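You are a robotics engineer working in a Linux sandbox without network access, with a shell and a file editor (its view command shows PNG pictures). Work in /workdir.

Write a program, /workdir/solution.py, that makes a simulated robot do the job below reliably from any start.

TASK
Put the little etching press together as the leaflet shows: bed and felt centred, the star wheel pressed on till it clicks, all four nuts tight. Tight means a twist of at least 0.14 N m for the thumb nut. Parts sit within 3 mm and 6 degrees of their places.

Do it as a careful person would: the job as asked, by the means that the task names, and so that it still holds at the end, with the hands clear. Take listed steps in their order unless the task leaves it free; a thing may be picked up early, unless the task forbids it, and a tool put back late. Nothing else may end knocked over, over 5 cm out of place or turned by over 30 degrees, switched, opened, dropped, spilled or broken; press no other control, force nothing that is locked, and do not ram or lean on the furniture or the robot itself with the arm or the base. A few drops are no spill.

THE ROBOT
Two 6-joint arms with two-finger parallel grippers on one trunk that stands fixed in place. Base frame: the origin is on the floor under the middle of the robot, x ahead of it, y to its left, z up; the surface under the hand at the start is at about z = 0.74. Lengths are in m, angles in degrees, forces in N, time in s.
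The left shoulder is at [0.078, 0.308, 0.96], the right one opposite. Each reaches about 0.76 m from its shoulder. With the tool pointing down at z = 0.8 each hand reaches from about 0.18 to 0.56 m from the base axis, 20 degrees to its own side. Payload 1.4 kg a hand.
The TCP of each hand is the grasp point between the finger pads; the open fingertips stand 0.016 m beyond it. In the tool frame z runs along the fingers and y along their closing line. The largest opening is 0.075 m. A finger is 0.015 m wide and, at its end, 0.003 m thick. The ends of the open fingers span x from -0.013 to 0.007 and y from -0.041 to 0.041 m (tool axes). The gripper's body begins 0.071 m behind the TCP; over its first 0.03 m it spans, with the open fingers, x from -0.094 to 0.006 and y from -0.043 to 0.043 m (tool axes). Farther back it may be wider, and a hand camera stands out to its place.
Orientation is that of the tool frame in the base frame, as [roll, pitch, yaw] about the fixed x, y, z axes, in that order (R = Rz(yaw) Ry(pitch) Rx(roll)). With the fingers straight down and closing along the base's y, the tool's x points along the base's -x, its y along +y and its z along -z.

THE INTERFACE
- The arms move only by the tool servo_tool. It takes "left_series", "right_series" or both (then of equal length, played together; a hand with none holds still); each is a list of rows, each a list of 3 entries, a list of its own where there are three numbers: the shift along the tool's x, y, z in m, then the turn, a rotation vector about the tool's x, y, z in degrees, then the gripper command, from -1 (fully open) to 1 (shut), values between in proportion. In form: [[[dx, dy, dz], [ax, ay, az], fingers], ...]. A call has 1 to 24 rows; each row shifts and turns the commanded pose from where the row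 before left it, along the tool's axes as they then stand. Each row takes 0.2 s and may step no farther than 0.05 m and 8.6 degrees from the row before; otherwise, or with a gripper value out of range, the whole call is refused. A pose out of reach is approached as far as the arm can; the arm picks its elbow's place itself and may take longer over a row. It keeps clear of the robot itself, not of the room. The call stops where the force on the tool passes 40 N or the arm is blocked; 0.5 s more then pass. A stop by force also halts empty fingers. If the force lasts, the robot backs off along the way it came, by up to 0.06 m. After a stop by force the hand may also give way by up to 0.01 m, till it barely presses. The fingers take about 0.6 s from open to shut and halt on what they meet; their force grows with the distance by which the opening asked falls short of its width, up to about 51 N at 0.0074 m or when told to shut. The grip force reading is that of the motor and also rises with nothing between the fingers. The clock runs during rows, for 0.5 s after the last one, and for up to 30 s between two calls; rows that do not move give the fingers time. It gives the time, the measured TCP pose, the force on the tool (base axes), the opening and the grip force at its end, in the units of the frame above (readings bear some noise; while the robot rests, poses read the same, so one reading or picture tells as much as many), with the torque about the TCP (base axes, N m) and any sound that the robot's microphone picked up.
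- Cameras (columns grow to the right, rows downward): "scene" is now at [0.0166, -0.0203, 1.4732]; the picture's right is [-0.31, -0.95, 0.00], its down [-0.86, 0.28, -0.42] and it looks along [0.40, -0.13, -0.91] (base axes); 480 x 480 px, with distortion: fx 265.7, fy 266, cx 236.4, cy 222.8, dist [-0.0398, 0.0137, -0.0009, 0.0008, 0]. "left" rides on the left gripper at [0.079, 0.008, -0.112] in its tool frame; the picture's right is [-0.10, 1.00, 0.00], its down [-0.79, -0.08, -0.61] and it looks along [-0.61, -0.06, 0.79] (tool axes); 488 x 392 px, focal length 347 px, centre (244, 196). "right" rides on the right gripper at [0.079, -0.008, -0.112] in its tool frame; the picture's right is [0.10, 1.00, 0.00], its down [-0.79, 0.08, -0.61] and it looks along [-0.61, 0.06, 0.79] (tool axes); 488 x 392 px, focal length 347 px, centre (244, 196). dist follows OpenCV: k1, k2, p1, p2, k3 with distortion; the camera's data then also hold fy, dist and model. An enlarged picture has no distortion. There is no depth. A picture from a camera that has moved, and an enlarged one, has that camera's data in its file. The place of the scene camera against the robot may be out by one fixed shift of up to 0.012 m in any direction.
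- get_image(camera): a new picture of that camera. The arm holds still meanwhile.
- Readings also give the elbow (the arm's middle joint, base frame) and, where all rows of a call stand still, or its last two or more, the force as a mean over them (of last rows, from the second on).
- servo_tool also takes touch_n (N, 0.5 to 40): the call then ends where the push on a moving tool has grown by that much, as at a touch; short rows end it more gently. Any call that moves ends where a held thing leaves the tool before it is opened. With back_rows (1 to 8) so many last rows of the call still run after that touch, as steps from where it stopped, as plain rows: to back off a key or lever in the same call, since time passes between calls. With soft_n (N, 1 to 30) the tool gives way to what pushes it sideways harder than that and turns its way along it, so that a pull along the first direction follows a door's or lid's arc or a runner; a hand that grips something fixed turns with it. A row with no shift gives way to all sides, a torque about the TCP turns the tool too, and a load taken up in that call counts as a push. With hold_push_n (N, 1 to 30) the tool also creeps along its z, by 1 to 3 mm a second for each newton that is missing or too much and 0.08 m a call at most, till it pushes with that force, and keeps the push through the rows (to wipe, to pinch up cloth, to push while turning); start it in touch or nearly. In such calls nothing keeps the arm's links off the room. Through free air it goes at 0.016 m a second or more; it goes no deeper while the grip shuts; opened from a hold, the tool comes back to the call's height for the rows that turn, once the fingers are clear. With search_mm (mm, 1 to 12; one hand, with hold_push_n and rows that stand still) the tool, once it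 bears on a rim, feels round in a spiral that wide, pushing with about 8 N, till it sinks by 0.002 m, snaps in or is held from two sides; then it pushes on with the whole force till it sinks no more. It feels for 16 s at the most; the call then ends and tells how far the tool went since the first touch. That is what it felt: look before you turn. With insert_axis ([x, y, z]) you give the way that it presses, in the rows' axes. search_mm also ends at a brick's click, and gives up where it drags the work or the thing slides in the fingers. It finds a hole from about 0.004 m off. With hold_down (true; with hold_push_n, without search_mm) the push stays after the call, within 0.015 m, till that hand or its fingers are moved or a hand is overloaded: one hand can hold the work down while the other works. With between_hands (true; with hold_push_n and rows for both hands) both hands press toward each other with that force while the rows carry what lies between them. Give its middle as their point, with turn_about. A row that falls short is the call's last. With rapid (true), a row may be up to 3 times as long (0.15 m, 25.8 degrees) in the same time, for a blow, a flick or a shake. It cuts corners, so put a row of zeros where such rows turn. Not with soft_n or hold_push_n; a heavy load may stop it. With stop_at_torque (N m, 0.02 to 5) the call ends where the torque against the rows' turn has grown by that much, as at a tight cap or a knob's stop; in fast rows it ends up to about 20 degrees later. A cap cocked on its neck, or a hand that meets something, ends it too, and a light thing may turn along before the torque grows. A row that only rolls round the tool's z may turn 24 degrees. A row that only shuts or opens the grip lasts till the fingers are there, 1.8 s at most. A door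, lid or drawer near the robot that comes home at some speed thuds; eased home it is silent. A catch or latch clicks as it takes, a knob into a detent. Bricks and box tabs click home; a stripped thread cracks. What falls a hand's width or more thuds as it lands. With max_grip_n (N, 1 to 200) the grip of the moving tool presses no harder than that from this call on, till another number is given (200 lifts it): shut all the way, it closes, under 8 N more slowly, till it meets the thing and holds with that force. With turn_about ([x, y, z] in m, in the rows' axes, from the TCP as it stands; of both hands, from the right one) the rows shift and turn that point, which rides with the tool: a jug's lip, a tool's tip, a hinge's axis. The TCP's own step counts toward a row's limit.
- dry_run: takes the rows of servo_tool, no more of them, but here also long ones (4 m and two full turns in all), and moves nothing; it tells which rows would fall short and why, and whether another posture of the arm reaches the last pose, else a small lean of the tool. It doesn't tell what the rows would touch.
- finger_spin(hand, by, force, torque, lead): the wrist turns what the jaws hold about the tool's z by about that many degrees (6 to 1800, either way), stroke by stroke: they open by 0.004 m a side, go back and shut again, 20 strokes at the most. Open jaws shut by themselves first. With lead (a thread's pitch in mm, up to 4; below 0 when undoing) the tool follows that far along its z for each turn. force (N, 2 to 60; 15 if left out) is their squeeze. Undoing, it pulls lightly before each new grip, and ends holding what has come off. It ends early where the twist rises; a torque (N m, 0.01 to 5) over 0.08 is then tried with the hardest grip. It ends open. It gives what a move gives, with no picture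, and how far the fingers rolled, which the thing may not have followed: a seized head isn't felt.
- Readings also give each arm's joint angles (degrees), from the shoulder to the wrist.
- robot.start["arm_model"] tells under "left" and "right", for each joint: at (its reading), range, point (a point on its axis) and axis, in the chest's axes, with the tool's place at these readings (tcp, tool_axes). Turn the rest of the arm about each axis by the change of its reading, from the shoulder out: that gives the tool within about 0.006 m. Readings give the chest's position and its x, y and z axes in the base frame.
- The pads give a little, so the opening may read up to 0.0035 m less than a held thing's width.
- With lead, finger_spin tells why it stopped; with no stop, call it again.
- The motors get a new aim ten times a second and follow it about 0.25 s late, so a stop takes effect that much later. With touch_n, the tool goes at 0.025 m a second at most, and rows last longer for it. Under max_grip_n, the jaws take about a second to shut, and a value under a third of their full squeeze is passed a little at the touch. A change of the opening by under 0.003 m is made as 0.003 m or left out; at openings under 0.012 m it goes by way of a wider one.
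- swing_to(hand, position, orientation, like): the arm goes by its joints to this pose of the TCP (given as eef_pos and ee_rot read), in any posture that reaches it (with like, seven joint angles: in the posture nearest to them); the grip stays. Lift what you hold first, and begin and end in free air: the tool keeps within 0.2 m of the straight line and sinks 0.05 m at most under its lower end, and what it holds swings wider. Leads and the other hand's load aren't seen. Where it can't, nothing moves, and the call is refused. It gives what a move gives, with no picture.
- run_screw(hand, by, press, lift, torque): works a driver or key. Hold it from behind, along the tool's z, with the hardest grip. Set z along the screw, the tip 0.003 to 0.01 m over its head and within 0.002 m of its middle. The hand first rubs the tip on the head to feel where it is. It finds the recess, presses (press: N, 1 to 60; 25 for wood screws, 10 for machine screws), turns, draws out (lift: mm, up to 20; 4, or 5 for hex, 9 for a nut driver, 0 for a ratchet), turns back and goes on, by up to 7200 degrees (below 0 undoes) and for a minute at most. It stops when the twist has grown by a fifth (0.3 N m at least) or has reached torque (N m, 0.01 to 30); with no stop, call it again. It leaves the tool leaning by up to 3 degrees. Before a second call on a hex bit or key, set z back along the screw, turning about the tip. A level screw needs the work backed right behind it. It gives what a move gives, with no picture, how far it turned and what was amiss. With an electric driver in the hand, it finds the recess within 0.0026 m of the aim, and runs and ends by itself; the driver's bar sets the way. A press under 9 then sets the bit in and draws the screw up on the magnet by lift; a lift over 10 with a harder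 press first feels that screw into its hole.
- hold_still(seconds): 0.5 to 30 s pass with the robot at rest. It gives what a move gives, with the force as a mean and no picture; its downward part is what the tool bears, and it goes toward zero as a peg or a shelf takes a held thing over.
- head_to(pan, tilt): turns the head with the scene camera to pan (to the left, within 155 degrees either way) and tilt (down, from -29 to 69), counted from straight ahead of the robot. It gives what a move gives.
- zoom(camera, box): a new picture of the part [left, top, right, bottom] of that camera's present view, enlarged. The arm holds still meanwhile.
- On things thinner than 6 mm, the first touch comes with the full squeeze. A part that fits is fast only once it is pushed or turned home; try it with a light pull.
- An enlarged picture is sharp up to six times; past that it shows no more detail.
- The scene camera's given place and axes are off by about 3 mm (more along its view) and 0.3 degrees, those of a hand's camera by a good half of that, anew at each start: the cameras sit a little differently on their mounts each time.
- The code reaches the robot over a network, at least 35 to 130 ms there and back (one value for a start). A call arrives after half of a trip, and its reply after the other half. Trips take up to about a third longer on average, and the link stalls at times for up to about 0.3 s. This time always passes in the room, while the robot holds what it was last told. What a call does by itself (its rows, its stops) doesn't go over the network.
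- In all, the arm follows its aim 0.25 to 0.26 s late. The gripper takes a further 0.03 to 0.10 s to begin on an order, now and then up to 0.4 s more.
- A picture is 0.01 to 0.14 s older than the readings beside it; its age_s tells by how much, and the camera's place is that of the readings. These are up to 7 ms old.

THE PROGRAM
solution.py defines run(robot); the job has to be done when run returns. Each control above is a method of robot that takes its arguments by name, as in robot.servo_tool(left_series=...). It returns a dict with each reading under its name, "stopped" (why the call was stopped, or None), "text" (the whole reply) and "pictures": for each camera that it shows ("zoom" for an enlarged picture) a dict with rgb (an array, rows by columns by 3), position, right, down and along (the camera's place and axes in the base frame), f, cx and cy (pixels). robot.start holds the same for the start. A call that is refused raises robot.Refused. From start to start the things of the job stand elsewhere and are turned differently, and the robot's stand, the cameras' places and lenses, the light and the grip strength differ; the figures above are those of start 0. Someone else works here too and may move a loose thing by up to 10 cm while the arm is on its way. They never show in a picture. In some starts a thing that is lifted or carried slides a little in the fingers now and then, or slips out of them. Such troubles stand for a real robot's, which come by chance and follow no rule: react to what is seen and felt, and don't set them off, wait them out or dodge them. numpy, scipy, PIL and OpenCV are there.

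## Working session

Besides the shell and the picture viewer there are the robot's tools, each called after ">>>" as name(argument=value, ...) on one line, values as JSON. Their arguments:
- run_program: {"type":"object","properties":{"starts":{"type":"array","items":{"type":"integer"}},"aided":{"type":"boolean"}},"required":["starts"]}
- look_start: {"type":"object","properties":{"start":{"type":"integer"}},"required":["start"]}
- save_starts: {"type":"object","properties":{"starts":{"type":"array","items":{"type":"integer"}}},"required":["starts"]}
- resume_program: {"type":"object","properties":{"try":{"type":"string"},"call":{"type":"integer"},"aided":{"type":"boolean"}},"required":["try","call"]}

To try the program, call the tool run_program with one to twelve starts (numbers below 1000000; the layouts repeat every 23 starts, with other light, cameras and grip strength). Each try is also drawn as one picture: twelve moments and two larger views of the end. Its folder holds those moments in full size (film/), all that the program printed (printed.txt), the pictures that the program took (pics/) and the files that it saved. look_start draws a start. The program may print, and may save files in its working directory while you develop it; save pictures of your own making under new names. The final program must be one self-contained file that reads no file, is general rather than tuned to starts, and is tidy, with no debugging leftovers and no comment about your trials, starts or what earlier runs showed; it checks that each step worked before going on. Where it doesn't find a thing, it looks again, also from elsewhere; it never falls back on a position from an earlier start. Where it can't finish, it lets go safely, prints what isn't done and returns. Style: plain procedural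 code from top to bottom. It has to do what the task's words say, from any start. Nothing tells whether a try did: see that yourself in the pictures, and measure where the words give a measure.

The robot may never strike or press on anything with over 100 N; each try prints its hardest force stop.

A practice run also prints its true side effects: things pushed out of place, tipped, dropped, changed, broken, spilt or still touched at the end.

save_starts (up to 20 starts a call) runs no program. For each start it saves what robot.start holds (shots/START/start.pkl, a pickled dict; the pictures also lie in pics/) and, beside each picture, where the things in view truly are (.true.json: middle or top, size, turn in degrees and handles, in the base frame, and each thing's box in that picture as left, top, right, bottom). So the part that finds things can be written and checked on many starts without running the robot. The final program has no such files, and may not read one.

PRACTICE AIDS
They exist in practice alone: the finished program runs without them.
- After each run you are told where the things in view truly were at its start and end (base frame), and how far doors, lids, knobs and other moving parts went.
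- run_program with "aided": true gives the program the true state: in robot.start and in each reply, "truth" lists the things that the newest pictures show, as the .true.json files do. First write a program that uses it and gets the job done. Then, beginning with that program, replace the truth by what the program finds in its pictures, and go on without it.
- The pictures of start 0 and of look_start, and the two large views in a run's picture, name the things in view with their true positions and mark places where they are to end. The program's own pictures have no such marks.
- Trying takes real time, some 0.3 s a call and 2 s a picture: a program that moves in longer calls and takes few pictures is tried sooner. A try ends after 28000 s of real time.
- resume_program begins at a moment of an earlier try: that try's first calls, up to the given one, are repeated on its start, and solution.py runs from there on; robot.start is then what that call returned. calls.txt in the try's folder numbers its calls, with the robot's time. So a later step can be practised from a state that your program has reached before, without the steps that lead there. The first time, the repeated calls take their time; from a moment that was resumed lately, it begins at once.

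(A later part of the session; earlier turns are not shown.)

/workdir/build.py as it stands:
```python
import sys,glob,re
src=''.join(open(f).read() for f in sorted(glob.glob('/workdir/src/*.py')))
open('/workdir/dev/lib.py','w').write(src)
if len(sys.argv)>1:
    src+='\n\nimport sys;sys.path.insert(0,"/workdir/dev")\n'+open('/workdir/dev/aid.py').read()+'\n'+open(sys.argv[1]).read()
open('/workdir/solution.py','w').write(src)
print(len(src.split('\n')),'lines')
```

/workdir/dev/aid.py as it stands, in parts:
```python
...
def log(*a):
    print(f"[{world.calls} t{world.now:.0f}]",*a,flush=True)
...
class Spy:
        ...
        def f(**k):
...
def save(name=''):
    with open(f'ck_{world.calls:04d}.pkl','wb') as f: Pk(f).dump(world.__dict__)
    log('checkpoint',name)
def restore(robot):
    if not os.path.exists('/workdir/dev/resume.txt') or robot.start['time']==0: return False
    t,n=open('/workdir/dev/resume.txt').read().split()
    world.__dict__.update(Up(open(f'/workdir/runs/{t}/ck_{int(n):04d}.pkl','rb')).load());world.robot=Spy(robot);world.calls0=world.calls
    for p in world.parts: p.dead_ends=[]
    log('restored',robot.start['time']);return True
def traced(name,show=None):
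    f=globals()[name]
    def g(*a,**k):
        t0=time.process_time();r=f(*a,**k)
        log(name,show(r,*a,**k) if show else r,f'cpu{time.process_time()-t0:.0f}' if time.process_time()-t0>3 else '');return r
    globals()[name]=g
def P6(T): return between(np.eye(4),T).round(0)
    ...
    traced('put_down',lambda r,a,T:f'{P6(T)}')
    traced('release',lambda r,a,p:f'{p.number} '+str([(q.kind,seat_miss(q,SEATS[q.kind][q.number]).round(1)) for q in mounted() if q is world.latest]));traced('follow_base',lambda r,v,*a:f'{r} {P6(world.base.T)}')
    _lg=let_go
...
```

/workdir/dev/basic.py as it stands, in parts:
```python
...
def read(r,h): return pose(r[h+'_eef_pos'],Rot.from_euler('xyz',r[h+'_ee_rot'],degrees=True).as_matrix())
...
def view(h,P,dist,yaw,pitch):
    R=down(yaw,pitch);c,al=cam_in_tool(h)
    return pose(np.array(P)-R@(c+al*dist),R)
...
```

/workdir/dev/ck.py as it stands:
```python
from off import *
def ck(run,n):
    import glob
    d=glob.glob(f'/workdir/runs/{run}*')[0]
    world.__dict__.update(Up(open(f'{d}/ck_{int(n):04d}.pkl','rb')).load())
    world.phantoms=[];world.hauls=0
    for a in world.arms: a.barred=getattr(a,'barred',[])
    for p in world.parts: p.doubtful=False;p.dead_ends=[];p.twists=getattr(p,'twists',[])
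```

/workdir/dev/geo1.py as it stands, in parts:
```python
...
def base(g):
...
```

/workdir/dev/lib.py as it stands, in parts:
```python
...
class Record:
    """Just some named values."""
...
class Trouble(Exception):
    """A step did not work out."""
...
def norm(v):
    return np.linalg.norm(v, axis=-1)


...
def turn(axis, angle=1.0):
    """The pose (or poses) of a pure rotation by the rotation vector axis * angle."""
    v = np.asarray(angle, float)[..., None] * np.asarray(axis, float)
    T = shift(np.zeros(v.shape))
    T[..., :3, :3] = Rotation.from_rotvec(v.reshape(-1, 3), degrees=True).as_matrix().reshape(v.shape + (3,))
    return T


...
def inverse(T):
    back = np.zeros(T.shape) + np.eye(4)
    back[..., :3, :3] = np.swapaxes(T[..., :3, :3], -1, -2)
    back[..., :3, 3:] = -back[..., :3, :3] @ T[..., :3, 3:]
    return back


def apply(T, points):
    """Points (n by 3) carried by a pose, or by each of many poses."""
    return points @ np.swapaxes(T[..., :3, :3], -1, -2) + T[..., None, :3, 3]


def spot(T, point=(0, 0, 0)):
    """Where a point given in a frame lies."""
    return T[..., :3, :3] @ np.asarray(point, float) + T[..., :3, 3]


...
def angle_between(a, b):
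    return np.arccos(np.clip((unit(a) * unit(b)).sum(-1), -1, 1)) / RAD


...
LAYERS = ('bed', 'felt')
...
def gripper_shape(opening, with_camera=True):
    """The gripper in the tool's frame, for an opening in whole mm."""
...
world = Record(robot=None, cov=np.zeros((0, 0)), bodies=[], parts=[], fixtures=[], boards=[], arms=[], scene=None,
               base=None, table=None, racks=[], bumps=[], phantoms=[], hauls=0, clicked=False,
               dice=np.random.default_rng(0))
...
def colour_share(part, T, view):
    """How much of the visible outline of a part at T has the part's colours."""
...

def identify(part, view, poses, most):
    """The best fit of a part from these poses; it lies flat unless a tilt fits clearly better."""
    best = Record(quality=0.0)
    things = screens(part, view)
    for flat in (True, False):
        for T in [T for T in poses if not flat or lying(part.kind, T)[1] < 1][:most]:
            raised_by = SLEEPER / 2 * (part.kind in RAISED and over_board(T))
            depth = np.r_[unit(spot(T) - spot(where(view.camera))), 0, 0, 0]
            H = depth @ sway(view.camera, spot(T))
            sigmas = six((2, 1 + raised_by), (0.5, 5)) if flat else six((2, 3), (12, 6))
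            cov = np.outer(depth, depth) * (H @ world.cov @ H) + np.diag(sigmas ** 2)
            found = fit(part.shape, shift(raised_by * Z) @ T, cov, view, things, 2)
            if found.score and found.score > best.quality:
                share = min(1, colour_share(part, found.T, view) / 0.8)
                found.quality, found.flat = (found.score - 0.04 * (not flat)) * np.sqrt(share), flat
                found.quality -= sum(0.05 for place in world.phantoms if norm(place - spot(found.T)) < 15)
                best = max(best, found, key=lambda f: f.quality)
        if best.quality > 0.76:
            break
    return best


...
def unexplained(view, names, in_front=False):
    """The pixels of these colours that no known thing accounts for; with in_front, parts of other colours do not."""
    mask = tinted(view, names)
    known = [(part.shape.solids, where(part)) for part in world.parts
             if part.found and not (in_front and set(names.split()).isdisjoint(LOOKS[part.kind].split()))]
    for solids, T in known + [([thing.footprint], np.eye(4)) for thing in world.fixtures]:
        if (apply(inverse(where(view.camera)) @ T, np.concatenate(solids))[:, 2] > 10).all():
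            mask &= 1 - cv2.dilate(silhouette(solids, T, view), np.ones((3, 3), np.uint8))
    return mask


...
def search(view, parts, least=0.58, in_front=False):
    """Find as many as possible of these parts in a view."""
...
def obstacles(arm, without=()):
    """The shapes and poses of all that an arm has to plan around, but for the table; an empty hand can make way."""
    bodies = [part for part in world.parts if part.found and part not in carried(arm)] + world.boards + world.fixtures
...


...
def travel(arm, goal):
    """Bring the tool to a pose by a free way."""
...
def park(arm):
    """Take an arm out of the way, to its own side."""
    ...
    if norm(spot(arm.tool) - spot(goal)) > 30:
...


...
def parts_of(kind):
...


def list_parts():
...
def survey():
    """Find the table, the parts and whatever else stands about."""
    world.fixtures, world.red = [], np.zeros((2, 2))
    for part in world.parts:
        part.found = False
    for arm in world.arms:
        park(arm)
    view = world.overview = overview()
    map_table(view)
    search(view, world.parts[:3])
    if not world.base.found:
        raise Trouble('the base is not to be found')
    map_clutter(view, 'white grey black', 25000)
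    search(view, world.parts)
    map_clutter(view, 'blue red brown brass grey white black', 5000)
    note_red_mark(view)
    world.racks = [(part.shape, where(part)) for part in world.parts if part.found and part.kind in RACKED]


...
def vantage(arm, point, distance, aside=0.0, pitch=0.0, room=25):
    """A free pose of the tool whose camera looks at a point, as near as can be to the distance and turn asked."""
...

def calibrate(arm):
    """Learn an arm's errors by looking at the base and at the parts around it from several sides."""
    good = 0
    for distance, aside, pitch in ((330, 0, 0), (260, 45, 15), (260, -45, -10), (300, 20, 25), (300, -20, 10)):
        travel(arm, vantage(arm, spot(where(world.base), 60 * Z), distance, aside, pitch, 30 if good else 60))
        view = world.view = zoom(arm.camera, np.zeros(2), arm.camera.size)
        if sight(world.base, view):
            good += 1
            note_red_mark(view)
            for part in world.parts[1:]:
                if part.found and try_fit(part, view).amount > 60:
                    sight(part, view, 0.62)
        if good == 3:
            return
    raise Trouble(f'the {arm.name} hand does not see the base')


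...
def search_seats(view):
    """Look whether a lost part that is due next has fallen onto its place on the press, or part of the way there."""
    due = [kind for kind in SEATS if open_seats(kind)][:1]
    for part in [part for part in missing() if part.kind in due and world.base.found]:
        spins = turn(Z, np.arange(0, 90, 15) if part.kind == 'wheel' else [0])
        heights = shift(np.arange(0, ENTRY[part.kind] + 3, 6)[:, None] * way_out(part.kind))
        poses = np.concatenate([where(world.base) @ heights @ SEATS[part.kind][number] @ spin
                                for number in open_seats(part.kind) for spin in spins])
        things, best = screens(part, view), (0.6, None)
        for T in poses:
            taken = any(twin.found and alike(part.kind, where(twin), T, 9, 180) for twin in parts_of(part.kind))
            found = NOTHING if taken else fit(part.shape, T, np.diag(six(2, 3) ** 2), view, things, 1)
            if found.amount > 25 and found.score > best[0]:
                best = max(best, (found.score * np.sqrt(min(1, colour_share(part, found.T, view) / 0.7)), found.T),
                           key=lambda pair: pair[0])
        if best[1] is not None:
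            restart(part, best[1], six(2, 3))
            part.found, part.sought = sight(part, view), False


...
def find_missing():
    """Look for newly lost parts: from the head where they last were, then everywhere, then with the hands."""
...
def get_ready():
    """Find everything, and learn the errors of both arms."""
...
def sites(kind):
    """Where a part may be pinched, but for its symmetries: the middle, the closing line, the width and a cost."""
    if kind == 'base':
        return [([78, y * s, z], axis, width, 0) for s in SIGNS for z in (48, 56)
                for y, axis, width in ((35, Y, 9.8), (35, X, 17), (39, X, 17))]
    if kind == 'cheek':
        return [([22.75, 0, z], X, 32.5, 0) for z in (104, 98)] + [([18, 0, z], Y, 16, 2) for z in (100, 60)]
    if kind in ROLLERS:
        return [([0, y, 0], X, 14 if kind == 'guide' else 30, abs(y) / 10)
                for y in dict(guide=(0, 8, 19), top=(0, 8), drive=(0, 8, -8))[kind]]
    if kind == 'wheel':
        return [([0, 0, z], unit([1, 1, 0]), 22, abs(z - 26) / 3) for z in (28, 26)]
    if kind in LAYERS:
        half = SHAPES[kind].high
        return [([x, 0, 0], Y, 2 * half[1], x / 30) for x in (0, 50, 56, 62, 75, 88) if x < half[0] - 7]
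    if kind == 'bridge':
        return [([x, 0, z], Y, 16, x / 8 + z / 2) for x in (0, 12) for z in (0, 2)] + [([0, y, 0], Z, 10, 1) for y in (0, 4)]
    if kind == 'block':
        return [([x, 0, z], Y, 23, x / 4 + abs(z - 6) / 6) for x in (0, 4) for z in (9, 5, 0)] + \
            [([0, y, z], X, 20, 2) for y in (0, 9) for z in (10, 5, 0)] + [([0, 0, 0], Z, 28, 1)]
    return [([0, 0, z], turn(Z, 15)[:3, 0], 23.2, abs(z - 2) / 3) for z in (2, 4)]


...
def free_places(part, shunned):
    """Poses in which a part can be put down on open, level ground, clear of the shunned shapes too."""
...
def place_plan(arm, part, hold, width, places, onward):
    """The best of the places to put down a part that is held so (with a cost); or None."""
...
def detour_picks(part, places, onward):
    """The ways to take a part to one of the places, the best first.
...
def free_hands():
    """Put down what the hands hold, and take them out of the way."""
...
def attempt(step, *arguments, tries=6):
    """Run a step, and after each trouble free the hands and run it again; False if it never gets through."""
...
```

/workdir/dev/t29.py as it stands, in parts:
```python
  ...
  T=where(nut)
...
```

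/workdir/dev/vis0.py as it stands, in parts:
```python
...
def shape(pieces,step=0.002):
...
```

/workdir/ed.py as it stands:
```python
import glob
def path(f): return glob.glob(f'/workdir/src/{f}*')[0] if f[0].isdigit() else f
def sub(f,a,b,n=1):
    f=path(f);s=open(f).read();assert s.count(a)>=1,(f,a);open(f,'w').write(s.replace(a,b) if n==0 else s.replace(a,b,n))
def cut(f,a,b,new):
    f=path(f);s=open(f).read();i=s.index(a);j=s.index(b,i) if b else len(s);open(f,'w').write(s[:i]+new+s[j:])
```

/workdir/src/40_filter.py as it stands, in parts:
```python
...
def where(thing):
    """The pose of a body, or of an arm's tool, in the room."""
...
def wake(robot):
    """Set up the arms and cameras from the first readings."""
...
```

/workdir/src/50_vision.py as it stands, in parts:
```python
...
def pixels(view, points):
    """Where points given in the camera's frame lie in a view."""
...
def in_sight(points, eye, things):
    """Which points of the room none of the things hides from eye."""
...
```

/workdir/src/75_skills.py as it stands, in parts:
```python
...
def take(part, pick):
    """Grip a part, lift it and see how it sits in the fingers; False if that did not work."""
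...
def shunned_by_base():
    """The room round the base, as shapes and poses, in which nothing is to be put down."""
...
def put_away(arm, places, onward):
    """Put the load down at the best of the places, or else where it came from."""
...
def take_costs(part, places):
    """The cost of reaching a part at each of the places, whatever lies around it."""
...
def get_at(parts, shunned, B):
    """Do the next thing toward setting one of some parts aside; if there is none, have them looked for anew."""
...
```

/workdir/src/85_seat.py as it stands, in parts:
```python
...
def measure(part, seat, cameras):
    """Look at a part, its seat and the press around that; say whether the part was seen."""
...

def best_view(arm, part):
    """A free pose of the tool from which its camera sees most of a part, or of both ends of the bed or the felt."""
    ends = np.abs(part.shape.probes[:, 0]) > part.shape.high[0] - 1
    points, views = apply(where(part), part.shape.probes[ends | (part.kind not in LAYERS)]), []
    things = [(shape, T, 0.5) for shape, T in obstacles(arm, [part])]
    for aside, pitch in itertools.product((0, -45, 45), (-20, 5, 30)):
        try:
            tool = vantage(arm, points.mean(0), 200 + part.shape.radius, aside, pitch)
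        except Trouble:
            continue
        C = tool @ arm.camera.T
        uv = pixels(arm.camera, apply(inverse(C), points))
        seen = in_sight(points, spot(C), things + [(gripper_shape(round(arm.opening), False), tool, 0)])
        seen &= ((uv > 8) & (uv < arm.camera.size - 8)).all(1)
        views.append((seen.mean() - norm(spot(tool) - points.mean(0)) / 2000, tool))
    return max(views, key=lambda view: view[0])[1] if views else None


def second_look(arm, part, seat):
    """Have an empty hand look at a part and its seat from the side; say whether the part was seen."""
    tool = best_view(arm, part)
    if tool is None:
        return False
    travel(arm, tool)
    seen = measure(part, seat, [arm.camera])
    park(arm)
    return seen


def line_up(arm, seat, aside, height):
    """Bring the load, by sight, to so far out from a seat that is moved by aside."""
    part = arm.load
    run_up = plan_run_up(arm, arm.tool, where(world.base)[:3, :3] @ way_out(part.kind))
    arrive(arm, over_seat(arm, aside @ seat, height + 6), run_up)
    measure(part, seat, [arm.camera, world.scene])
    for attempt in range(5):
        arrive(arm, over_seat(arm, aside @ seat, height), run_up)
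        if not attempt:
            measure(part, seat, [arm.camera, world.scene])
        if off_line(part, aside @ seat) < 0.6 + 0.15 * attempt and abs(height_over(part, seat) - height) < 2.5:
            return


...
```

```bash
cd /workdir; cat > /tmp/e.py <<'EOF'
from ed import *
# 1: go_to_see
s=open(path('85')).read()
i=s.index('def best_view(');j=s.index('def second_look(')
s=s[:i]+s[j:]
open(path('85'),'w').write(s)
cut('85','def second_look(','def line_up(','''def second_look(arm, part, seat):
    """Have an empty hand look at a part and its seat from the side; say whether the part was seen."""
    if not go_to_see(arm, part):
        return False
    seen = measure(part, seat, [arm.camera])
    park(arm)
    return seen


''')
sub('65','def calibrate(arm):','''def go_to_see(arm, part):
    """Take a hand to where its camera sees most of a part, or of both ends of the bed or the felt; False if it cannot."""
    ends = np.abs(part.shape.probes[:, 0]) > part.shape.high[0] - 1
    points, views = apply(where(part), part.shape.probes[ends | (part.kind not in LAYERS)]), []
    things = [(shape, T, 0.5) for shape, T in obstacles(arm, [part])]
    for aside, pitch in itertools.product((0, -45, 45), (-20, 5, 30)):
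        try:
            tool = vantage(arm, points.mean(0), 200 + part.shape.radius, aside, pitch)
        except Trouble:
            continue
        C = tool @ arm.camera.T
        uv = pixels(arm.camera, apply(inverse(C), points))
        seen = in_sight(points, spot(C), things + [(gripper_shape(round(arm.opening), False), tool, 0)])
        seen &= ((uv > 8) & (uv < arm.camera.size - 8)).all(1)
        views.append((seen.mean() - norm(spot(tool) - points.mean(0)) / 2000, tool))
    if views:
        travel(arm, max(views, key=lambda view: view[0])[1])
    return bool(views)


def calibrate(arm):''')
# 3
sub('55','''    for solids, T in known + [([thing.footprint], np.eye(4)) for thing in world.fixtures]:''',
'''    for solids, T in known + [([thing.footprint], np.eye(4)) for thing in world.fixtures if not in_front]:''')
sub('55','''"""The pixels of these colours that no known thing accounts for; with in_front, parts of other colours do not."""''',
'''"""The pixels of these colours that no known thing accounts for; with in_front, only parts of these colours do."""''')
sub('65','''    search(view, world.parts)
    search(view, world.parts, 0.64, True)
''','''    for least, in_front in ((0.72, False), (0.72, True), (0.58, False), (0.64, True)):
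        search(view, world.parts, least, in_front)
''')
# 4
sub('70','''    return [([0, 0, z], turn(Z, 15)[:3, 0], 23.2, abs(z - 2) / 3) for z in (2, 4)]''',
'''    return [([0, 0, z], turn(Z, 15)[:3, 0], 23.2, cost) for z, cost in ((2, 0), (4, 0.7), (-0.5, 3))]''')
EOF
python3 /tmp/e.py; grep -n "phantoms" src/*; sed -n '/^def screens/,/^def zoom/p' src/50*; sed -n '/^def sight/,$p' src/50*
```

```text
src/40_filter.py:6:               base=None, table=None, racks=[], bumps=[], phantoms=[], braces=[], hauls=0, clicked=False,
src/55_find.py:222:                found.quality -= sum(0.05 for place in world.phantoms if norm(place - spot(found.T)) < 15)
src/75_skills.py:79:            world.phantoms.append(spot(planned))
src/75_skills.py:314:        world.phantoms += [spot(where(part)) for part in parts if part.doubtful]
src/85_seat.py:251:        world.phantoms = []
def screens(part, view, without=()):
    """All that may hide a part from a camera: shapes, their poses and how much to shrink them by."""
    things = [(board.shape, where(board), 2.5) for board in world.boards]
    things += [(body.shape, where(body), 0.12) for body in world.parts if body not in (part, *without) and body.found]
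    things += [(gripper_shape(round(arm.opening), arm is not view.camera.on), arm.tool, -0.6) for arm in world.arms]
    return things + [(limb, T, 0) for arm in world.arms for limb, T in limbs(arm, true_joints(arm))]


def in_sight(points, eye, things):
    """Which points of the room none of the things hides from eye."""
    clear = np.ones(len(points), bool)
    if not len(points):
        return clear
    middle = points.mean(0)
    spread, way = norm(points - middle).max(), unit(middle - eye)
    for shape, T, slack in things:
        centre = spot(T, (shape.low + shape.high) / 2) - eye
        off = norm(centre - way * np.clip(centre @ way, 0, norm(middle - eye)))
        if off < spread + norm(shape.high - shape.low) / 2 and clear.any():
            back = inverse(T)
            clear[clear] = ~hidden(shape, apply(back, points[clear]), spot(back, eye), slack)
    return clear


def edge_samples(shape, T, view, C, things):
    """The visible edge points of a shape at T from a camera at C, with their pixels, normals and weights."""
    if isinstance(shape, list):
        return group_samples(shape, T, view, C, things)
    eye = spot(inverse(T), spot(C))
    points, tangents = outline(shape, eye)
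    M = inverse(C) @ T
    seen = apply(M, points)
    uv = pixels(view, seen)
    keep = np.flatnonzero((seen[:, 2] > 20) & ((uv > 3) & (uv < view.size - 4)).all(1))
    keep = keep[~hidden(shape, points[keep], eye)]
    keep = keep[in_sight(apply(T, points[keep]), spot(C), things)]
    way = (pixels(view, apply(M, points[keep] + 0.1 * tangents[keep])) - uv[keep]) * 10
    return Record(points=points[keep], uv=uv[keep], normals=unit(way)[:, ::-1] * [-1, 1],
                  weights=np.minimum(1, norm(way) * shape.step / 3))


def group_samples(group, T, view, C, things):
    """The same for a group of shapes, each with its pose in the frame T."""
    members = [(shape, T @ M, 0.12) for shape, M in group]
    each = [edge_samples(shape, P, view, C, things + members[:i] + members[i + 1:]) for i, (shape, P, _) in enumerate(members)]
    return Record(points=np.concatenate([apply(M, samples.points) for samples, (_, M) in zip(each, group)]),
                  **{name: np.concatenate([getattr(samples, name) for samples in each]) for name in ('uv', 'normals', 'weights')})


def edge_slopes(samples, T, view, C):
    """How far each sample moves along its normal for a nudge of the shape."""
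    room = apply(T, samples.points)
    seen = apply(inverse(C), room)
    slope = np.c_[samples.normals, -(samples.normals * seen[:, :2]).sum(1) / seen[:, 2]] * view.f / seen[:, 2:]
    slope = slope @ C[:3, :3].T
    return np.c_[slope, np.cross(room - spot(T), slope) * RAD], pixels(view, seen)


def nearby_edges(view, samples, reach):
    """The four strongest edges of the picture along each sample's normal: their offsets and strengths (0 to 1)."""
    steps = np.arange(-reach - 2, reach + 3, dtype=np.float32)
    profile = 0
    for aside in (-1.5, 0, 1.5):
        start = samples.uv - 0.5 + samples.normals[:, ::-1] * [aside, -aside]
        grid = (start[:, None] + samples.normals[:, None] * steps[:, None]).astype(np.float32)
        profile = profile + cv2.remap(view.smooth, grid, None, cv2.INTER_LINEAR, borderMode=cv2.BORDER_REPLICATE)
    slope = norm(profile[:, 2:] - profile[:, :-2]) / 6
    a, b, c = slope[:, :-2], slope[:, 1:-1], slope[:, 2:]
    peaks = np.where((b > a) & (b >= c), b, 0)
    offsets = (steps[2:-2] + 0.5 * (a - c) / np.minimum(a - 2 * b + c, -1e-6)) * (peaks > 0)
    best = np.argsort(-peaks, axis=1)[:, :4]
    peaks = np.take_along_axis(peaks, best, 1)
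    return np.take_along_axis(offsets, best, 1), peaks ** 2 / (peaks ** 2 + 4.0 ** 2)


def likely_shifts(view, samples, reach, count):
    """The shifts (pixels) within reach at which the samples lie best on edges of their own direction."""
    low = (samples.uv.min(0) - reach - 4).clip(0).astype(int) // 2 * 2
    high = np.minimum(samples.uv.max(0) + reach + 4, view.size).astype(int) // 2 * 2
    small = cv2.resize(view.smooth[low[1]:high[1], low[0]:high[0]], None, fx=0.5, fy=0.5, interpolation=cv2.INTER_AREA)
    gx, gy = cv2.Sobel(small, -1, 1, 0) / 8, cv2.Sobel(small, -1, 0, 1) / 8
    r = int(reach / 2)
    bins = np.round(np.arctan2(samples.normals[:, 1], samples.normals[:, 0]) / np.pi * 8).astype(int) % 8
    cells = np.round((samples.uv - low) / 2 - 0.5).astype(int)
    votes = np.zeros((2 * r + 1, 2 * r + 1), np.float32)
    for b in np.unique(bins):
        c, s = np.cos(b * np.pi / 8), np.sin(b * np.pi / 8)
        head_on, aside = ((gx * c + gy * s) ** 2).sum(2), ((gy * c - gx * s) ** 2).sum(2)
        match = cv2.GaussianBlur((head_on / (head_on + 4 * aside + 25)).astype(np.float32), (0, 0), 1)
        match = cv2.copyMakeBorder(match, r, r + 2, r, r + 2, cv2.BORDER_CONSTANT, value=0.1)
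        for (u, v), weight in zip(cells[bins == b], samples.weights[bins == b]):
            votes += weight * match[v:v + 2 * r + 1, u:u + 2 * r + 1]
    peaks = np.argwhere(votes == cv2.dilate(votes, np.ones((5, 5), np.uint8)))
    return (peaks[np.argsort(-votes[tuple(peaks.T)])[:count], ::-1] - r) * 2.0


def settle(shape, T, step, view, C, things, prior, doubt):
    """Refine the nudge that lays a shape on the picture's edges, from about doubt pixels off."""
    stages = [(20, (8, 6, 4, 3)), (10, (3, 2.5, 2, 1.5)), (5, (1.5, 1, 1, 0.8))]
    for reach, widths in stages[0 if doubt > 3.5 else 1:]:
        samples = edge_samples(shape, nudge(T, step), view, C, things)
        if samples.weights.sum() < 8:
            return NOTHING
        offsets, strengths = nearby_edges(view, samples, reach)
        for width in np.repeat(widths, 2):
            J, uv = edge_slopes(samples, nudge(T, step), view, C)
            misses = offsets - ((uv - samples.uv) * samples.normals).sum(1, keepdims=True)
            shares = strengths * np.exp(-0.5 * (misses / width) ** 2)
            shares /= shares.sum(1, keepdims=True) + 0.15
            information = J.T @ (J * (shares.sum(1) * samples.weights / width ** 2)[:, None])
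            pull = J.T @ ((shares * misses).sum(1) * samples.weights / width ** 2) + information @ step
            step = np.linalg.solve(information + prior, pull)
    amount = samples.weights.sum()
    return Record(score=shares.sum(1) @ samples.weights / amount, amount=amount, step=step, information=information,
                  pull=pull, surprise=np.sqrt(step @ prior @ step), T=nudge(T, step))


def fit(shape, T, cov, view, things, tries=3):
    """The best fit of a shape expected at T with the covariance cov; its score runs from 0 to about 0.85."""
    C = where(view.camera)
    samples = edge_samples(shape, T, view, C, things)
    if samples.weights.sum() < 8:
        return NOTHING
    cov = cov + 1e-4 * np.eye(6)
    prior = np.linalg.inv(cov)
    J = edge_slopes(samples, T, view, C)[0]
    doubt = np.sqrt(np.percentile(((J @ cov) * J).sum(1), 90))
    starts = [np.zeros(6)]
    if doubt > 3.5:
        shifts = likely_shifts(view, samples, min(3 * doubt, 150), tries)
        starts = [np.linalg.solve(J.T @ J / 100 + prior, J.T @ (samples.normals @ s) / 100) for s in shifts]
    fits = [settle(shape, T, step, view, C, things, prior, doubt) for step in starts]
    return max(fits, key=lambda found: found.score and found.score - 0.002 * found.surprise ** 2)


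def relative_sway(thing, camera, point):
    return sway(thing, point) - sway(camera, point)


def fit_error(part, view, rough=0.0):
    """The covariance of what even the best fit of a part gets wrong; it is largest along the line of sight."""
    way = spot(where(part), (part.shape.low + part.shape.high) / 2) - spot(where(view.camera))
    blur = 0.08 + 0.0005 * norm(way)
    cov = np.diag(six(blur + 4 * rough, 0.1 + 25 * blur / part.shape.radius + rough) ** 2)
    cov[:3, :3] += np.outer(way, way) * ((0.006 if view.camera.on else 0.025) + 1.2 * blur / part.shape.radius) ** 2
    return cov


def learn(part, view, found):
    """Update the filter with a fit; say whether the change was small enough to be taken at its word."""
    rough = 0.1 * max(norm(found.step[3:]), norm(found.step[:3]) / 5) * (view.camera.on is not None)
    rough *= rough > 0.2
    damp = np.linalg.inv(np.eye(6) + found.information @ fit_error(part, view, rough))
    absorb(relative_sway(part, view.camera, spot(where(part))), damp @ found.information, damp @ found.pull)
    return not rough


def doubt_about(part, view, extra):
    """The covariance of a part's pose as a camera sees it, with extra standard deviations allowed."""
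    H, R = relative_sway(part, view.camera, spot(where(part))), both(where(part.on))
    return H @ world.cov @ H.T + R @ spread(part, extra) @ R.T + fit_error(part, view) / 2


def try_fit(part, view, extra=np.zeros(6)):
    """Fit a part where it is expected, with extra standard deviations allowed for its pose."""
    T = where(part)
    no_spin = np.eye(6) - np.outer(*2 * [np.r_[0 * Z, T[:3, 1]]]) * (part.kind in ROLLERS)
    return fit(part.shape, T, no_spin @ doubt_about(part, view, extra) @ no_spin, view, screens(part, view))


def fits_better(moved, stays, least):
    """Whether the fit that lets a thing move is to be preferred to the one that keeps it in place."""
    return moved.score > max(least, stays.score + (0.05 if stays.surprise < 3.5 else -0.01))


def follow_base(view, reach=5, yaws=(0,)):
    """See whether the base, with all that is on it, has been pushed by about reach or turned by a yaw; if so, take that."""
    base, slack = world.base, six((reach, 0.01), (0.01, 4))
    group = [(part.shape, inverse(base.T) @ where(part)) for part in [base] + mounted()]
    things, starts = screens(base, view, mounted()), nudge(base.T, np.outer(yaws, np.r_[0 * Z, Z]))
    stays = fit(group, base.T, doubt_about(base, view, np.zeros(6)), view, things)
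    if stays.amount < 150 or stays.score > 0.72 and stays.surprise < 3.5:
        return False
    fits = [fit(group, T, doubt_about(base, view, slack), view, things) for T in starts]
    best = np.argmax([found.score * (found.amount > 0.7 * stays.amount) for found in fits])
    if fits[best].amount < 150 or not fits_better(fits[best], stays, 0.58):
        return False
    base.T = starts[best]
    loosen(base, slack)
    learn(base, view, fits[best])
    return True


def slack_of(part):
    """How much a part may have moved unnoticed."""
    if part is world.base or part.seated and part.kind == 'cheek':
        return six((5, 0.01), (0.01, 4))
    if part.seated and part.kind in ('bridge', 'nut', 'block'):
        return six((0.4, 1.5), 3)
    if part.seated and part.kind in ROLLERS + LAYERS:
        return 1.5 * (ROLLER_PLAY if part.kind in ROLLERS else LAYER_PLAY)
    return six(3, 8) if is_arm(part.on) else six((6, 1.5), (2, 8)) if part.on is None else six(2.5, 4)


def follow_load(part, view, least):
    """See whether a part in the fingers has turned far about their line; if that fits better than least, take it."""
    cov, things = np.diag(six(2, 3) ** 2), screens(part, view)
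    poses = part.on.tool @ shift(PINCH) @ turn(Y, np.arange(-63, 64, 6)) @ shift(-PINCH) @ part.T
    best = max((fit(part.shape, T, cov, view, things, 2) for T in poses), key=lambda found: found.score * (found.amount > 60))
    if best.score > least and best.amount > 60:
        restart(part, best.T, six(2, 3), part.on)


def sight(part, view, least=0.5):
    """Fit a part to a view and, if it is there or has moved just a little, learn from it."""
    found = try_fit(part, view)
    in_other_hand = is_arm(part.on) and part.on is not view.camera.on
    if is_arm(part.on) and not in_other_hand and found.amount > 60 and found.score < least:
        follow_load(part, view, max(0.58, try_fit(part, view, slack_of(part)).score + 0.05))
        found = try_fit(part, view)
    if found.amount > 45 and not in_other_hand and (found.score < 0.74 or found.surprise > 3.5):
        moved = try_fit(part, view, slack_of(part))
        better = fits_better(moved, found, least + 0.08) and (moved.surprise < 3.5 or part.kind in LAYERS or not part.seated)
        if better and world.base.on is None and (part is world.base or part.seated and part.kind == 'cheek'):
            found = try_fit(part, view) if follow_base(view) else found
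        elif better and (part.on is not None or colour_share(part, moved.T, view) > 0.35):
            loosen(part, slack_of(part))
            found = moved
    part.last = found
    if found.score < least or found.surprise > (6 if found.amount > 45 and found.score > 0.6 else 3) or found.amount < 25:
        return False
    for _ in range(2):
        if found.score < least or learn(part, view, found):
            break
        found = try_fit(part, view)
    return True


def look(camera, parts, points=None, margin=8.0):
    """Take an enlarged picture of some parts (or of the points given) and return those that were seen in it."""
    if points is None:
        points = np.concatenate([apply(where(part), part.shape.corners) for part in parts])
    H = relative_sway(parts[0], camera, points.mean(0))
    view = zoom_on(camera, points, margin + 2 * np.sqrt(np.diag(H @ world.cov @ H.T)[:3].max()))
    world.view = view
    return [part for part in parts if sight(part, view)]
def sight(part, view, least=0.5):
    """Fit a part to a view and, if it is there or has moved just a little, learn from it."""
    found = try_fit(part, view)
    in_other_hand = is_arm(part.on) and part.on is not view.camera.on
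    if is_arm(part.on) and not in_other_hand and found.amount > 60 and found.score < least:
        follow_load(part, view, max(0.58, try_fit(part, view, slack_of(part)).score + 0.05))
        found = try_fit(part, view)
    if found.amount > 45 and not in_other_hand and (found.score < 0.74 or found.surprise > 3.5):
        moved = try_fit(part, view, slack_of(part))
        better = fits_better(moved, found, least + 0.08) and (moved.surprise < 3.5 or part.kind in LAYERS or not part.seated)
        if better and world.base.on is None and (part is world.base or part.seated and part.kind == 'cheek'):
            found = try_fit(part, view) if follow_base(view) else found
        elif better and (part.on is not None or colour_share(part, moved.T, view) > 0.35):
            loosen(part, slack_of(part))
            found = moved
    part.last = found
    if found.score < least or found.surprise > (6 if found.amount > 45 and found.score > 0.6 else 3) or found.amount < 25:
        return False
    for _ in range(2):
        if found.score < least or learn(part, view, found):
            break
        found = try_fit(part, view)
    return True


def look(camera, parts, points=None, margin=8.0):
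    """Take an enlarged picture of some parts (or of the points given) and return those that were seen in it."""
    if points is None:
        points = np.concatenate([apply(where(part), part.shape.corners) for part in parts])
    H = relative_sway(parts[0], camera, points.mean(0))
    view = zoom_on(camera, points, margin + 2 * np.sqrt(np.diag(H @ world.cov @ H.T)[:3].max()))
    world.view = view
    return [part for part in parts if sight(part, view)]
```

```bash
cd /workdir; cat > /tmp/e.py <<'EOF'
from ed import *
sub('55','''                share = min(1, colour_share(part, found.T, view) / 0.8)
                found.quality, found.flat = (found.score - 0.04 * (not flat)) * np.sqrt(share), flat
                found.quality -= sum(0.05 for place in world.phantoms if norm(place - spot(found.T)) < 15)
''','''                found.quality, found.flat = credit(part, found.T, view, found.score - 0.04 * (not flat), 0.8), flat
''')
sub('55','def identify(part','''def credit(part, T, view, score, share):
    """The score of a fit, less if under this share of it has the part's colours or if the place has misled before."""
    misled = sum(norm(place - spot(T)) < 15 for place in world.phantoms)
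    return score * np.sqrt(min(1, colour_share(part, T, view) / share)) - 0.05 * misled


def identify(part''')
sub('65','''                best = max(best, (found.score * np.sqrt(min(1, colour_share(part, found.T, view) / 0.7)), found.T),
                           key=lambda pair: pair[0])
''','''                best = max(best, (credit(part, found.T, view, found.score, 0.7), found.T), key=lambda pair: pair[0])
''')
sub('dev/aid.py',";traced('follow_base',lambda r,v,*a:f'{r} {P6(world.base.T)}')",""";traced('seek_base',lambda r,v,*a:f'{r} {P6(world.base.T)}');traced('go_to_see',lambda r,a,p:f'{r} {a.name} {p.kind}');traced('next_brace',lambda r,a,p:f'{r is not None and P6(r)}')
    _fb=follow_base
    def follow_base(*a):
        r=_fb(*a)
        if r: log('follow_base',a[1:],P6(world.base.T))
        return r""")
sub('dev/aid.py',"for p in world.parts: p.dead_ends=[]","world.braces=[]\n    for p in world.parts: p.dead_ends=[]")
sub('dev/ck.py',"world.phantoms=[];","world.phantoms=[];world.braces=[];")
EOF
python3 /tmp/e.py; python3 build.py dev/x_go.py; python3 lint.py | head -20; cd dev; time python3 t29.py
```

```text
3599 lines
unused local c in genexpr
unused local key in gather
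unused local close in gap
unused local inner in gripper_shape
unused local weights in gravity_load
unused local frames in limbs
unused local screws in sway
unused local part in screens
unused local view in screens
unused local without in screens
unused local T in group_samples
unused local view in group_samples
unused local C in group_samples
unused local things in group_samples
unused local prior in fit
unused local view in floor_seen
unused local uv in floor_seen
unused local least in blobs
unused local labels in blobs
unused local stats in blobs
[828, 867, 965, 979, 985, 998, 1025, 1044, 1064, 1084, 1103, 1122]
0.0 456 [6.72 6.72 6.72]
28.0 453 [9.72 9.72 9.72]
90.0 458 [88. 88. 88.]
180.0 456 [106. 106. 106.]
0.0 456 [6.72 6.72 6.72]
28.0 453 [9.72 9.72 9.72]
90.0 458 [26.07 26.07 26.07]
180.0 456 [58.46 58.46 58.46]
left 46.2 8.1 49.0 (np.float64(27.5), np.float64(90.0))
left 46.2 8.1 49.0 (np.float64(27.5), np.float64(90.0))
left 46.3 8.9 39.0 (np.float64(28.1), np.float64(90.0))
left 46.3 8.9 39.0 (np.float64(28.1), np.float64(90.0))
left 46.4 8.3 51.0 (np.float64(27.5), np.float64(90.0))
left 46.4 8.3 51.0 (np.float64(27.5), np.float64(90.0))
left 46.4 8.4 50.0 (np.float64(27.5), np.float64(90.0))
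left 46.4 8.4 50.0 (np.float64(27.5), np.float64(90.0))
left 46.6 8.5 50.0 (np.float64(27.5), np.float64(90.0))
left 46.6 8.5 50.0 (np.float64(27.5), np.float64(90.0))
left 46.6 8.5 50.0 (np.float64(27.5), np.float64(90.0))
left 46.6 8.5 50.0 (np.float64(27.5), np.float64(90.0))
left 46.7 8.6 50.0 (np.float64(27.5), np.float64(90.0))
left 46.7 8.6 50.0 (np.float64(27.5), np.float64(90.0))
left 67.6 0.1 1.0 (np.float64(58.5), np.float64(180.0))
left 67.6 0.1 1.0 (np.float64(58.5), np.float64(180.0))
864 (array([ 2,  8, 12, 15]), array([216, 216, 216, 216]))
lean 0 24 [(np.float64(7.2), np.int64(12)), (np.float64(7.2), np.int64(12))]
lean 10 48 [(np.float64(8.4), np.int64(12)), (np.float64(8.4), np.int64(12))]
lean 20 48 [(np.float64(10.0), np.int64(12)), (np.float64(10.0), np.int64(12))]
lean 30 48 [(np.float64(11.4), np.int64(12)), (np.float64(11.4), np.int64(12))]
lean 40 48 [(np.float64(14.8), np.int64(15)), (np.float64(14.8), np.int64(15))]
lean 50 48 [(np.float64(17.1), np.int64(15)), (np.float64(17.1), np.int64(15))]
lean 60 48 []
real	0m14.043s
user	0m17.634s
sys	0m0.391s
```

```bash
cd /workdir; cat dev/x_flip.py 2>/dev/null; cat > dev/x_flip.py <<'EOF'
import traceback
_T=Trouble.__init__
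def _init(s,*a):
    _T(s,*a)
    if 'look from' not in a[0]: log('TROUBLE',*a,[f.name for f in traceback.extract_stack()[-5:-1]])
Trouble.__init__=_init
def tilt_of(p): return angle_between(where(p)[:3,2],Z).round()
def force_tilt(part,want):
    for _ in range(3):
        find_missing()
        if abs(tilt_of(part)-want)<10: return
        places=free_places(part,shunned_by_base())
        onward=np.where(np.abs(angle_between(places[:,:3,2],Z)-want)<5,0.,300.)
        best=Record(cost=200,pick=None)
        for pick in detour_picks(part,places,onward.copy())[:40]:
            plan=place_plan(pick.arm,part,pick.square,pick.width,places,onward)
            if plan and pick.own+plan.cost<best.cost: best=Record(cost=pick.own+plan.cost,pick=pick)
        log('FORCE',part.kind,want,best.cost)
        if best.pick is None: return
        if take(part,best.pick): put_away(best.pick.arm,places,onward)
        log('NOW',part.kind,part.found,tilt_of(part))
def recover(part):
    for _ in range(7):
        find_missing()
        log('REC',part.kind,part.found,tilt_of(part),P6(where(part)))
        if tilt_of(part)<10: return
        get_at([part],shunned_by_base(),where(world.base))
def run(robot):
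    wake(Spy(robot));list_parts();get_ready()
    k=int(os.getcwd().split('start')[-1])
    for kind,steps in (('nut',(90,180)),('block',(90,180))):
        part=min(parts_of(kind),key=lambda p:take_costs(p,where(p)[None])[0])
        try:
            for w in steps: force_tilt(part,w)
            save()
            attempt(recover,part,tries=2)
        except Exception: traceback.print_exc(file=sys.stdout)
        free_hands()
EOF
python3 build.py dev/x_flip.py
```

```text
3598 lines
```

>>> run_program(starts=[0,1])

```text
start 0: the program ran to its end; ended at 210 s after 97 calls; force stops 0; side effects: none; picture: runs/045_start0/film.png
truly, at the start (base frame, m): press base middle [0.382, -0.159, 0.817], turned -4.0 degrees; side cheek middle [0.555, 0.17, 0.805], turned -90.0 degrees; pressure block middle [0.381, 0.218, 0.763], turned 144.0 degrees; bridge bar middle [0.475, 0.17, 0.762], turned -90.0 degrees; guide roller middle [0.4, 0.08, 0.756], turned -90.0 degrees; side cheek middle [0.555, 0.06, 0.805], turned -90.0 degrees; pressure block middle [0.295, 0.095, 0.763], turned -94.0 degrees; bridge bar middle [0.475, 0.06, 0.762], turned -90.0 degrees; guide roller middle [0.4, 0.028, 0.756], turned -90.0 degrees; long drive roller middle [0.38, -0.327, 0.764], turned -93.0 degrees; black top roller middle [0.389, -0.389, 0.764], turned -93.0 degrees; press bed middle [0.56, -0.415, 0.762], turned -93.0 degrees; press felt middle [0.476, -0.441, 0.759], turned -93.0 degrees; star wheel middle [0.321, -0.507, 0.765], turned 99.0 degrees; thumb nut middle [0.297, 0.223, 0.756], turned 25.0 degrees; thumb nut middle [0.295, 0.171, 0.756], turned -135.0 degrees
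truly, at the end (base frame, m): press base middle [0.382, -0.159, 0.817], turned -4.0 degrees; side cheek middle [0.555, 0.17, 0.805], turned -90.0 degrees; pressure block middle [0.381, 0.218, 0.763], turned 144.0 degrees; bridge bar middle [0.475, 0.17, 0.762], turned -90.0 degrees; guide roller middle [0.4, 0.08, 0.756], turned -90.0 degrees; side cheek middle [0.555, 0.06, 0.805], turned -90.0 degrees; pressure block middle [0.408, -0.61, 0.754], turned 179.0 degrees; bridge bar middle [0.475, 0.06, 0.762], turned -90.0 degrees; guide roller middle [0.4, 0.028, 0.756], turned -90.0 degrees; long drive roller middle [0.38, -0.327, 0.764], turned -93.0 degrees; black top roller middle [0.389, -0.389, 0.764], turned -93.0 degrees; press bed middle [0.56, -0.415, 0.762], turned -93.0 degrees; press felt middle [0.476, -0.441, 0.759], turned -93.0 degrees; star wheel middle [0.321, -0.507, 0.765], turned 99.0 degrees; thumb nut middle [0.297, 0.223, 0.756], turned 25.0 degrees; thumb nut middle [0.304, 0.169, 0.756], turned -135.0 degrees
] arrive [-1.3  3.7  3.3  0.2 -0.2  0.2] 
[60 t134]    see right block True 0.67 n456 s1.6 [-0.7  1.1 -1.1 -0.1  0.4  0.3] 
[61 t136] arrive [ 0.  -0.6  0.8  0.1  0.1 -0. ] 
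[62 t138]    slide right miss [ 0.2 -0.6 -0.2  0.2  0.  -0.2] F [-0.8 -0.3  1. ]
[63 t139] grip block right True cost 6.4 open 22.1 hold [-14.   0.  12.   0. 130.  -0.] lean 49 
[64 t141]    slide right miss [ 0.8  0.5  3.5 -0.1 -0.1 -0.1] F [ 0.5  1.3 -3.6]
[65 t141]    see right block True 0.74 n315 s2.2 [-3.  -0.6  0.1  0.8 -0.6  0.2] 
[69 t155]    see right block True 0.79 n312 s1.9 [ 0.1  0.1 -2.1  0.1  0.   0. ] 
[70 t156]    slide right miss [ 0.2 -0.9  1.6  0.1 -0.4 -0.2] F [-0.5  1.3  0.2]
[71 t158]    slide right miss [-1.2  1.3  0.7  0.2  0.1  0.4] F [-0.1 -0.3  1. ]
[74 t162]    slide right miss [-0.3 -0.3  3.5  0.4  0.2 -0.1] F [ 0.7 -2.8 -1.9]
[75 t162]    see right block True 0.77 n376 s2.7 [-0.3  1.7 -7.7 -1.5  2.  -0.1] 
[75 t162] put_down [ 420. -584.  750.  110.   30. -110.] 
[75 t162] NOW block True 88.0
[75 t162] FORCE block 180 200
[75 t162] checkpoint 
[75 t162] REC block True 88.0 [ 422. -585.  748.  108.   28. -112.]
[78 t176]    see right block True 0.76 n373 s2.6 [ 0.6 -0.8 -3.5  1.2 -2.  -0. ] 
[79 t177]    slide right miss [-1.  -0.1  1.2  0.6 -0.8  0.1] F [ 1.9  0.2 -1.8]
[80 t180] arrive [-2.   0.3  1.2 -0.1 -0.   0.1] 
[81 t180]    see right block True 0.72 n338 s3.8 [ 0.1  0.9 -3.4 -1.  -0.   0.3] 
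[82 t182] arrive [ 0.4  0.2  1.2  0.4 -0.1  0. ] 
[83 t184]    slide right miss [ 0.5  0.2 -1.5  0.   0.1  0. ] F [0.1 0.9 1.5]
[84 t185] grip block right True cost 5.3 open 22.1 hold [-12.   0.   8.   0. 130.  -0.] lean 40 
[85 t187]    slide right miss [ 0.2 -0.5  4.9 -0.5 -0.3 -0. ] F [ 1.4 -1.2 -3.6]
[86 t187]    see right block True 0.82 n267 s2.8 [ 1.5 -2.  -2.8  1.5 -2.6  0.7] 
[89 t197]    see right block True 0.81 n266 s1.5 [ 2.4  0.2 -0.2  0.2  0.   0.1] 
[90 t198]    slide right miss [ 1.2 -0.7  1.3 -0.3 -0.3  0.2] F [-1.8  2.   1. ]
[91 t200]    slide right miss [-0.9  0.6 -0.5  0.   0.  -0. ] F [-1.3  3.2  2. ]
[94 t204]    slide right miss [-0.6  0.8  1.6  0.4  0.3 -0. ] F [ 0.9 -1.7 -2.5]
[95 t204]    see right block True 0.80 n433 s2.8 [ 0.6 -1.  -3.6 -0.1  1.   0.1] 
[95 t204] put_down [ 396. -608.  754.    0.    0.    0.] 
[95 t204] set_aside True block [ 396. -611.  754.   -0.    1.    0.] cpu8
[95 t204] REC block True 1.0 [ 396. -611.  754.   -0.    1.    0.]
[96 t206]    slide right miss [ 0.4 -0.4  0.5 -0.2 -0.1  0. ] F [ 0.8  0.  -2.2]

start 1: the program ran to its end; ended at 302 s after 133 calls; force stops 0; side effects: none; picture: runs/045_start1/film.png
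truly, at the start (base frame, m): press base middle [0.46, -0.132, 0.817], turned -164.0 degrees; side cheek middle [0.555, 0.22, 0.805], turned -90.0 degrees; pressure block middle [0.418, 0.247, 0.763], turned 62.0 degrees; bridge bar middle [0.475, 0.22, 0.762], turned -90.0 degrees; guide roller middle [0.4, 0.13, 0.756], turned -90.0 degrees; side cheek middle [0.555, 0.11, 0.805], turned -90.0 degrees; pressure block middle [0.379, 0.194, 0.763], turned -86.0 degrees; bridge bar middle [0.475, 0.11, 0.762], turned -90.0 degrees; guide roller middle [0.4, 0.078, 0.756], turned -90.0 degrees; long drive roller middle [0.362, -0.271, 0.764], turned -93.0 degrees; black top roller middle [0.37, -0.334, 0.764], turned -93.0 degrees; press bed middle [0.541, -0.36, 0.762], turned -93.0 degrees; press felt middle [0.457, -0.386, 0.759], turned -93.0 degrees; star wheel middle [0.346, -0.42, 0.765], turned -48.0 degrees; thumb nut middle [0.326, 0.201, 0.756], turned 40.0 degrees; thumb nut middle [0.431, 0.191, 0.756], turned -91.0 degrees
truly, at the end (base frame, m): press base middle [0.46, -0.132, 0.817], turned -164.0 degrees; side cheek middle [0.555, 0.22, 0.805], turned -90.0 degrees; pressure block middle [0.418, 0.247, 0.763], turned 62.0 degrees; bridge bar middle [0.475, 0.22, 0.762], turned -90.0 degrees; guide roller middle [0.4, 0.13, 0.756], turned -90.0 degrees; side cheek middle [0.555, 0.11, 0.805], turned -90.0 degrees; pressure block middle [0.331, 0.013, 0.754], turned -122.0 degrees; bridge bar middle [0.475, 0.11, 0.762], turned -90.0 degrees; guide roller middle [0.4, 0.078, 0.756], turned -90.0 degrees; long drive roller middle [0.362, -0.271, 0.764], turned -93.0 degrees; black top roller middle [0.37, -0.334, 0.764], turned -93.0 degrees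; press bed middle [0.541, -0.36, 0.762], turned -93.0 degrees; press felt middle [0.457, -0.386, 0.759], turned -93.0 degrees; star wheel middle [0.346, -0.42, 0.765], turned -48.0 degrees; thumb nut middle [0.314, 0.075, 0.756], turned -137.0 degrees; thumb nut middle [0.431, 0.191, 0.756], turned -91.0 degrees
]    slide right miss [-2.2 -2.4 -2.3 -0.6  0.8 -0.2] F [0.6 0.7 0.8]
[91 t216] arrive [-1.  -0.6  0.2  0.1  0.3  0.1] 
[92 t216]    see right block True 0.72 n458 s2.8 [-2.2  0.7 -0.3  0.1  0.4  0.6] 
[93 t218] arrive [ 0.2  0.5  0.6  0.  -0.  -0.1] 
[94 t220]    slide right miss [-0.5 -0.6  0.5 -0.1  0.1 -0.2] F [-0.2  0.3  1.9]
[95 t221] grip block right True cost 6.4 open 22.0 hold [-14.   0.  12.   0. 130.  -0.] lean 50 
[96 t223]    slide right miss [ 0.6  0.9  6.5  0.1 -0.1 -0.1] F [ 0.4 -0.8 -2.3]
[97 t223]    see right block True 0.72 n326 s2.6 [-1.1  0.8  0.1 -4.5 -0.  -0.6] 
[101 t238]    see right block True 0.77 n343 s1.6 [-0.3 -0.1 -1.9  0.2 -0.3 -0.1] 
[102 t239]    slide right miss [-0.1  0.2  1.8 -0.   0.2 -0.1] F [-0.7  0.   1. ]
[103 t241]    slide right miss [ 0.7  4.  -5.7  1.9 -1.2 -0.2] F [-2.2  1.5  4.9]
[107 t245]    slide right miss [-0.3  0.1  2.7  0.1  0.1 -0. ] F [ 2.7 -0.7 -1.6]
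[108 t245]    see right block True 0.77 n368 s0.9 [ 0.6  0.6  1.7 -1.3  0.5  0.1] 
[108 t245] put_down [ 336. -620.  750.  -47.   81.   47.] 
[108 t245] NOW block True 91.0
[108 t245] FORCE block 180 200
[108 t245] checkpoint 
[108 t245] REC block True 91.0 [ 339. -625.  750.  -48.   82.   46.]
[111 t258]    see right block True 0.74 n346 s0.6 [ 0.1  0.4  0.   0.6 -0.2 -0.1] 
[112 t259]    slide right miss [0.8 0.7 0.5 0.  0.3 0.3] F [ 3.1 -0.8 -2.2]
[113 t262] arrive [-0.8 -0.3  3.2 -0.3  0.  -0.1] 
[114 t262]    see right block True 0.70 n348 s1.8 [-0.6  0.5 -1.2  0.2 -0.4 -0. ] 
[115 t264] arrive [-0.1 -0.5  0.6  0.1 -0.1  0.1] 
[116 t266]    slide right miss [ 0.6 -0.7 -0.  -0.1 -0.2  0. ] F [-2.7  2.   4.9]
[117 t267] grip block right True cost 8.8 open 22.0 hold [-12.   0.   7.   0. 120.  -0.] lean 31 
[118 t269]    slide right miss [-2.1  1.1  6.4 -0.1  0.7 -0.1] F [-0.1 -0.6 -3. ]
[119 t269]    see right block True 0.68 n255 s1.6 [-0.9  1.  -0.1  0.3  2.6  0.4] 
[123 t281]    see right block True 0.71 n254 s1.8 [-0.7 -1.6  0.3 -0.3 -0.2 -0. ] 
[124 t283]    slide right miss [ 0.1  0.5  1.6  0.3  0.  -0.1] F [0.1 0.9 1.5]
[125 t285]    slide right miss [-5.1 -6.3 -7.1 -1.5  1.3 -0.2] F [-2.6 -2.9  6.5]
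[129 t289]    slide right miss [ 0.6  0.2 -0.7 -0.3  0.3 -0. ] F [ 0.2 -0.1 -2.2]
[130 t289]    see right block True 0.69 n439 s2.2 [-1.2 -2.3  4.1 -0.1  0.1 -2.4] 
[130 t289] put_down [336.  16. 755.  -6.  11.  60.] 
[130 t289] set_aside True block [340.  21. 754.  -1.   0.  58.] cpu8
[130 t289] REC block True 1.0 [340.  21. 754.  -1.   0.  58.]
```

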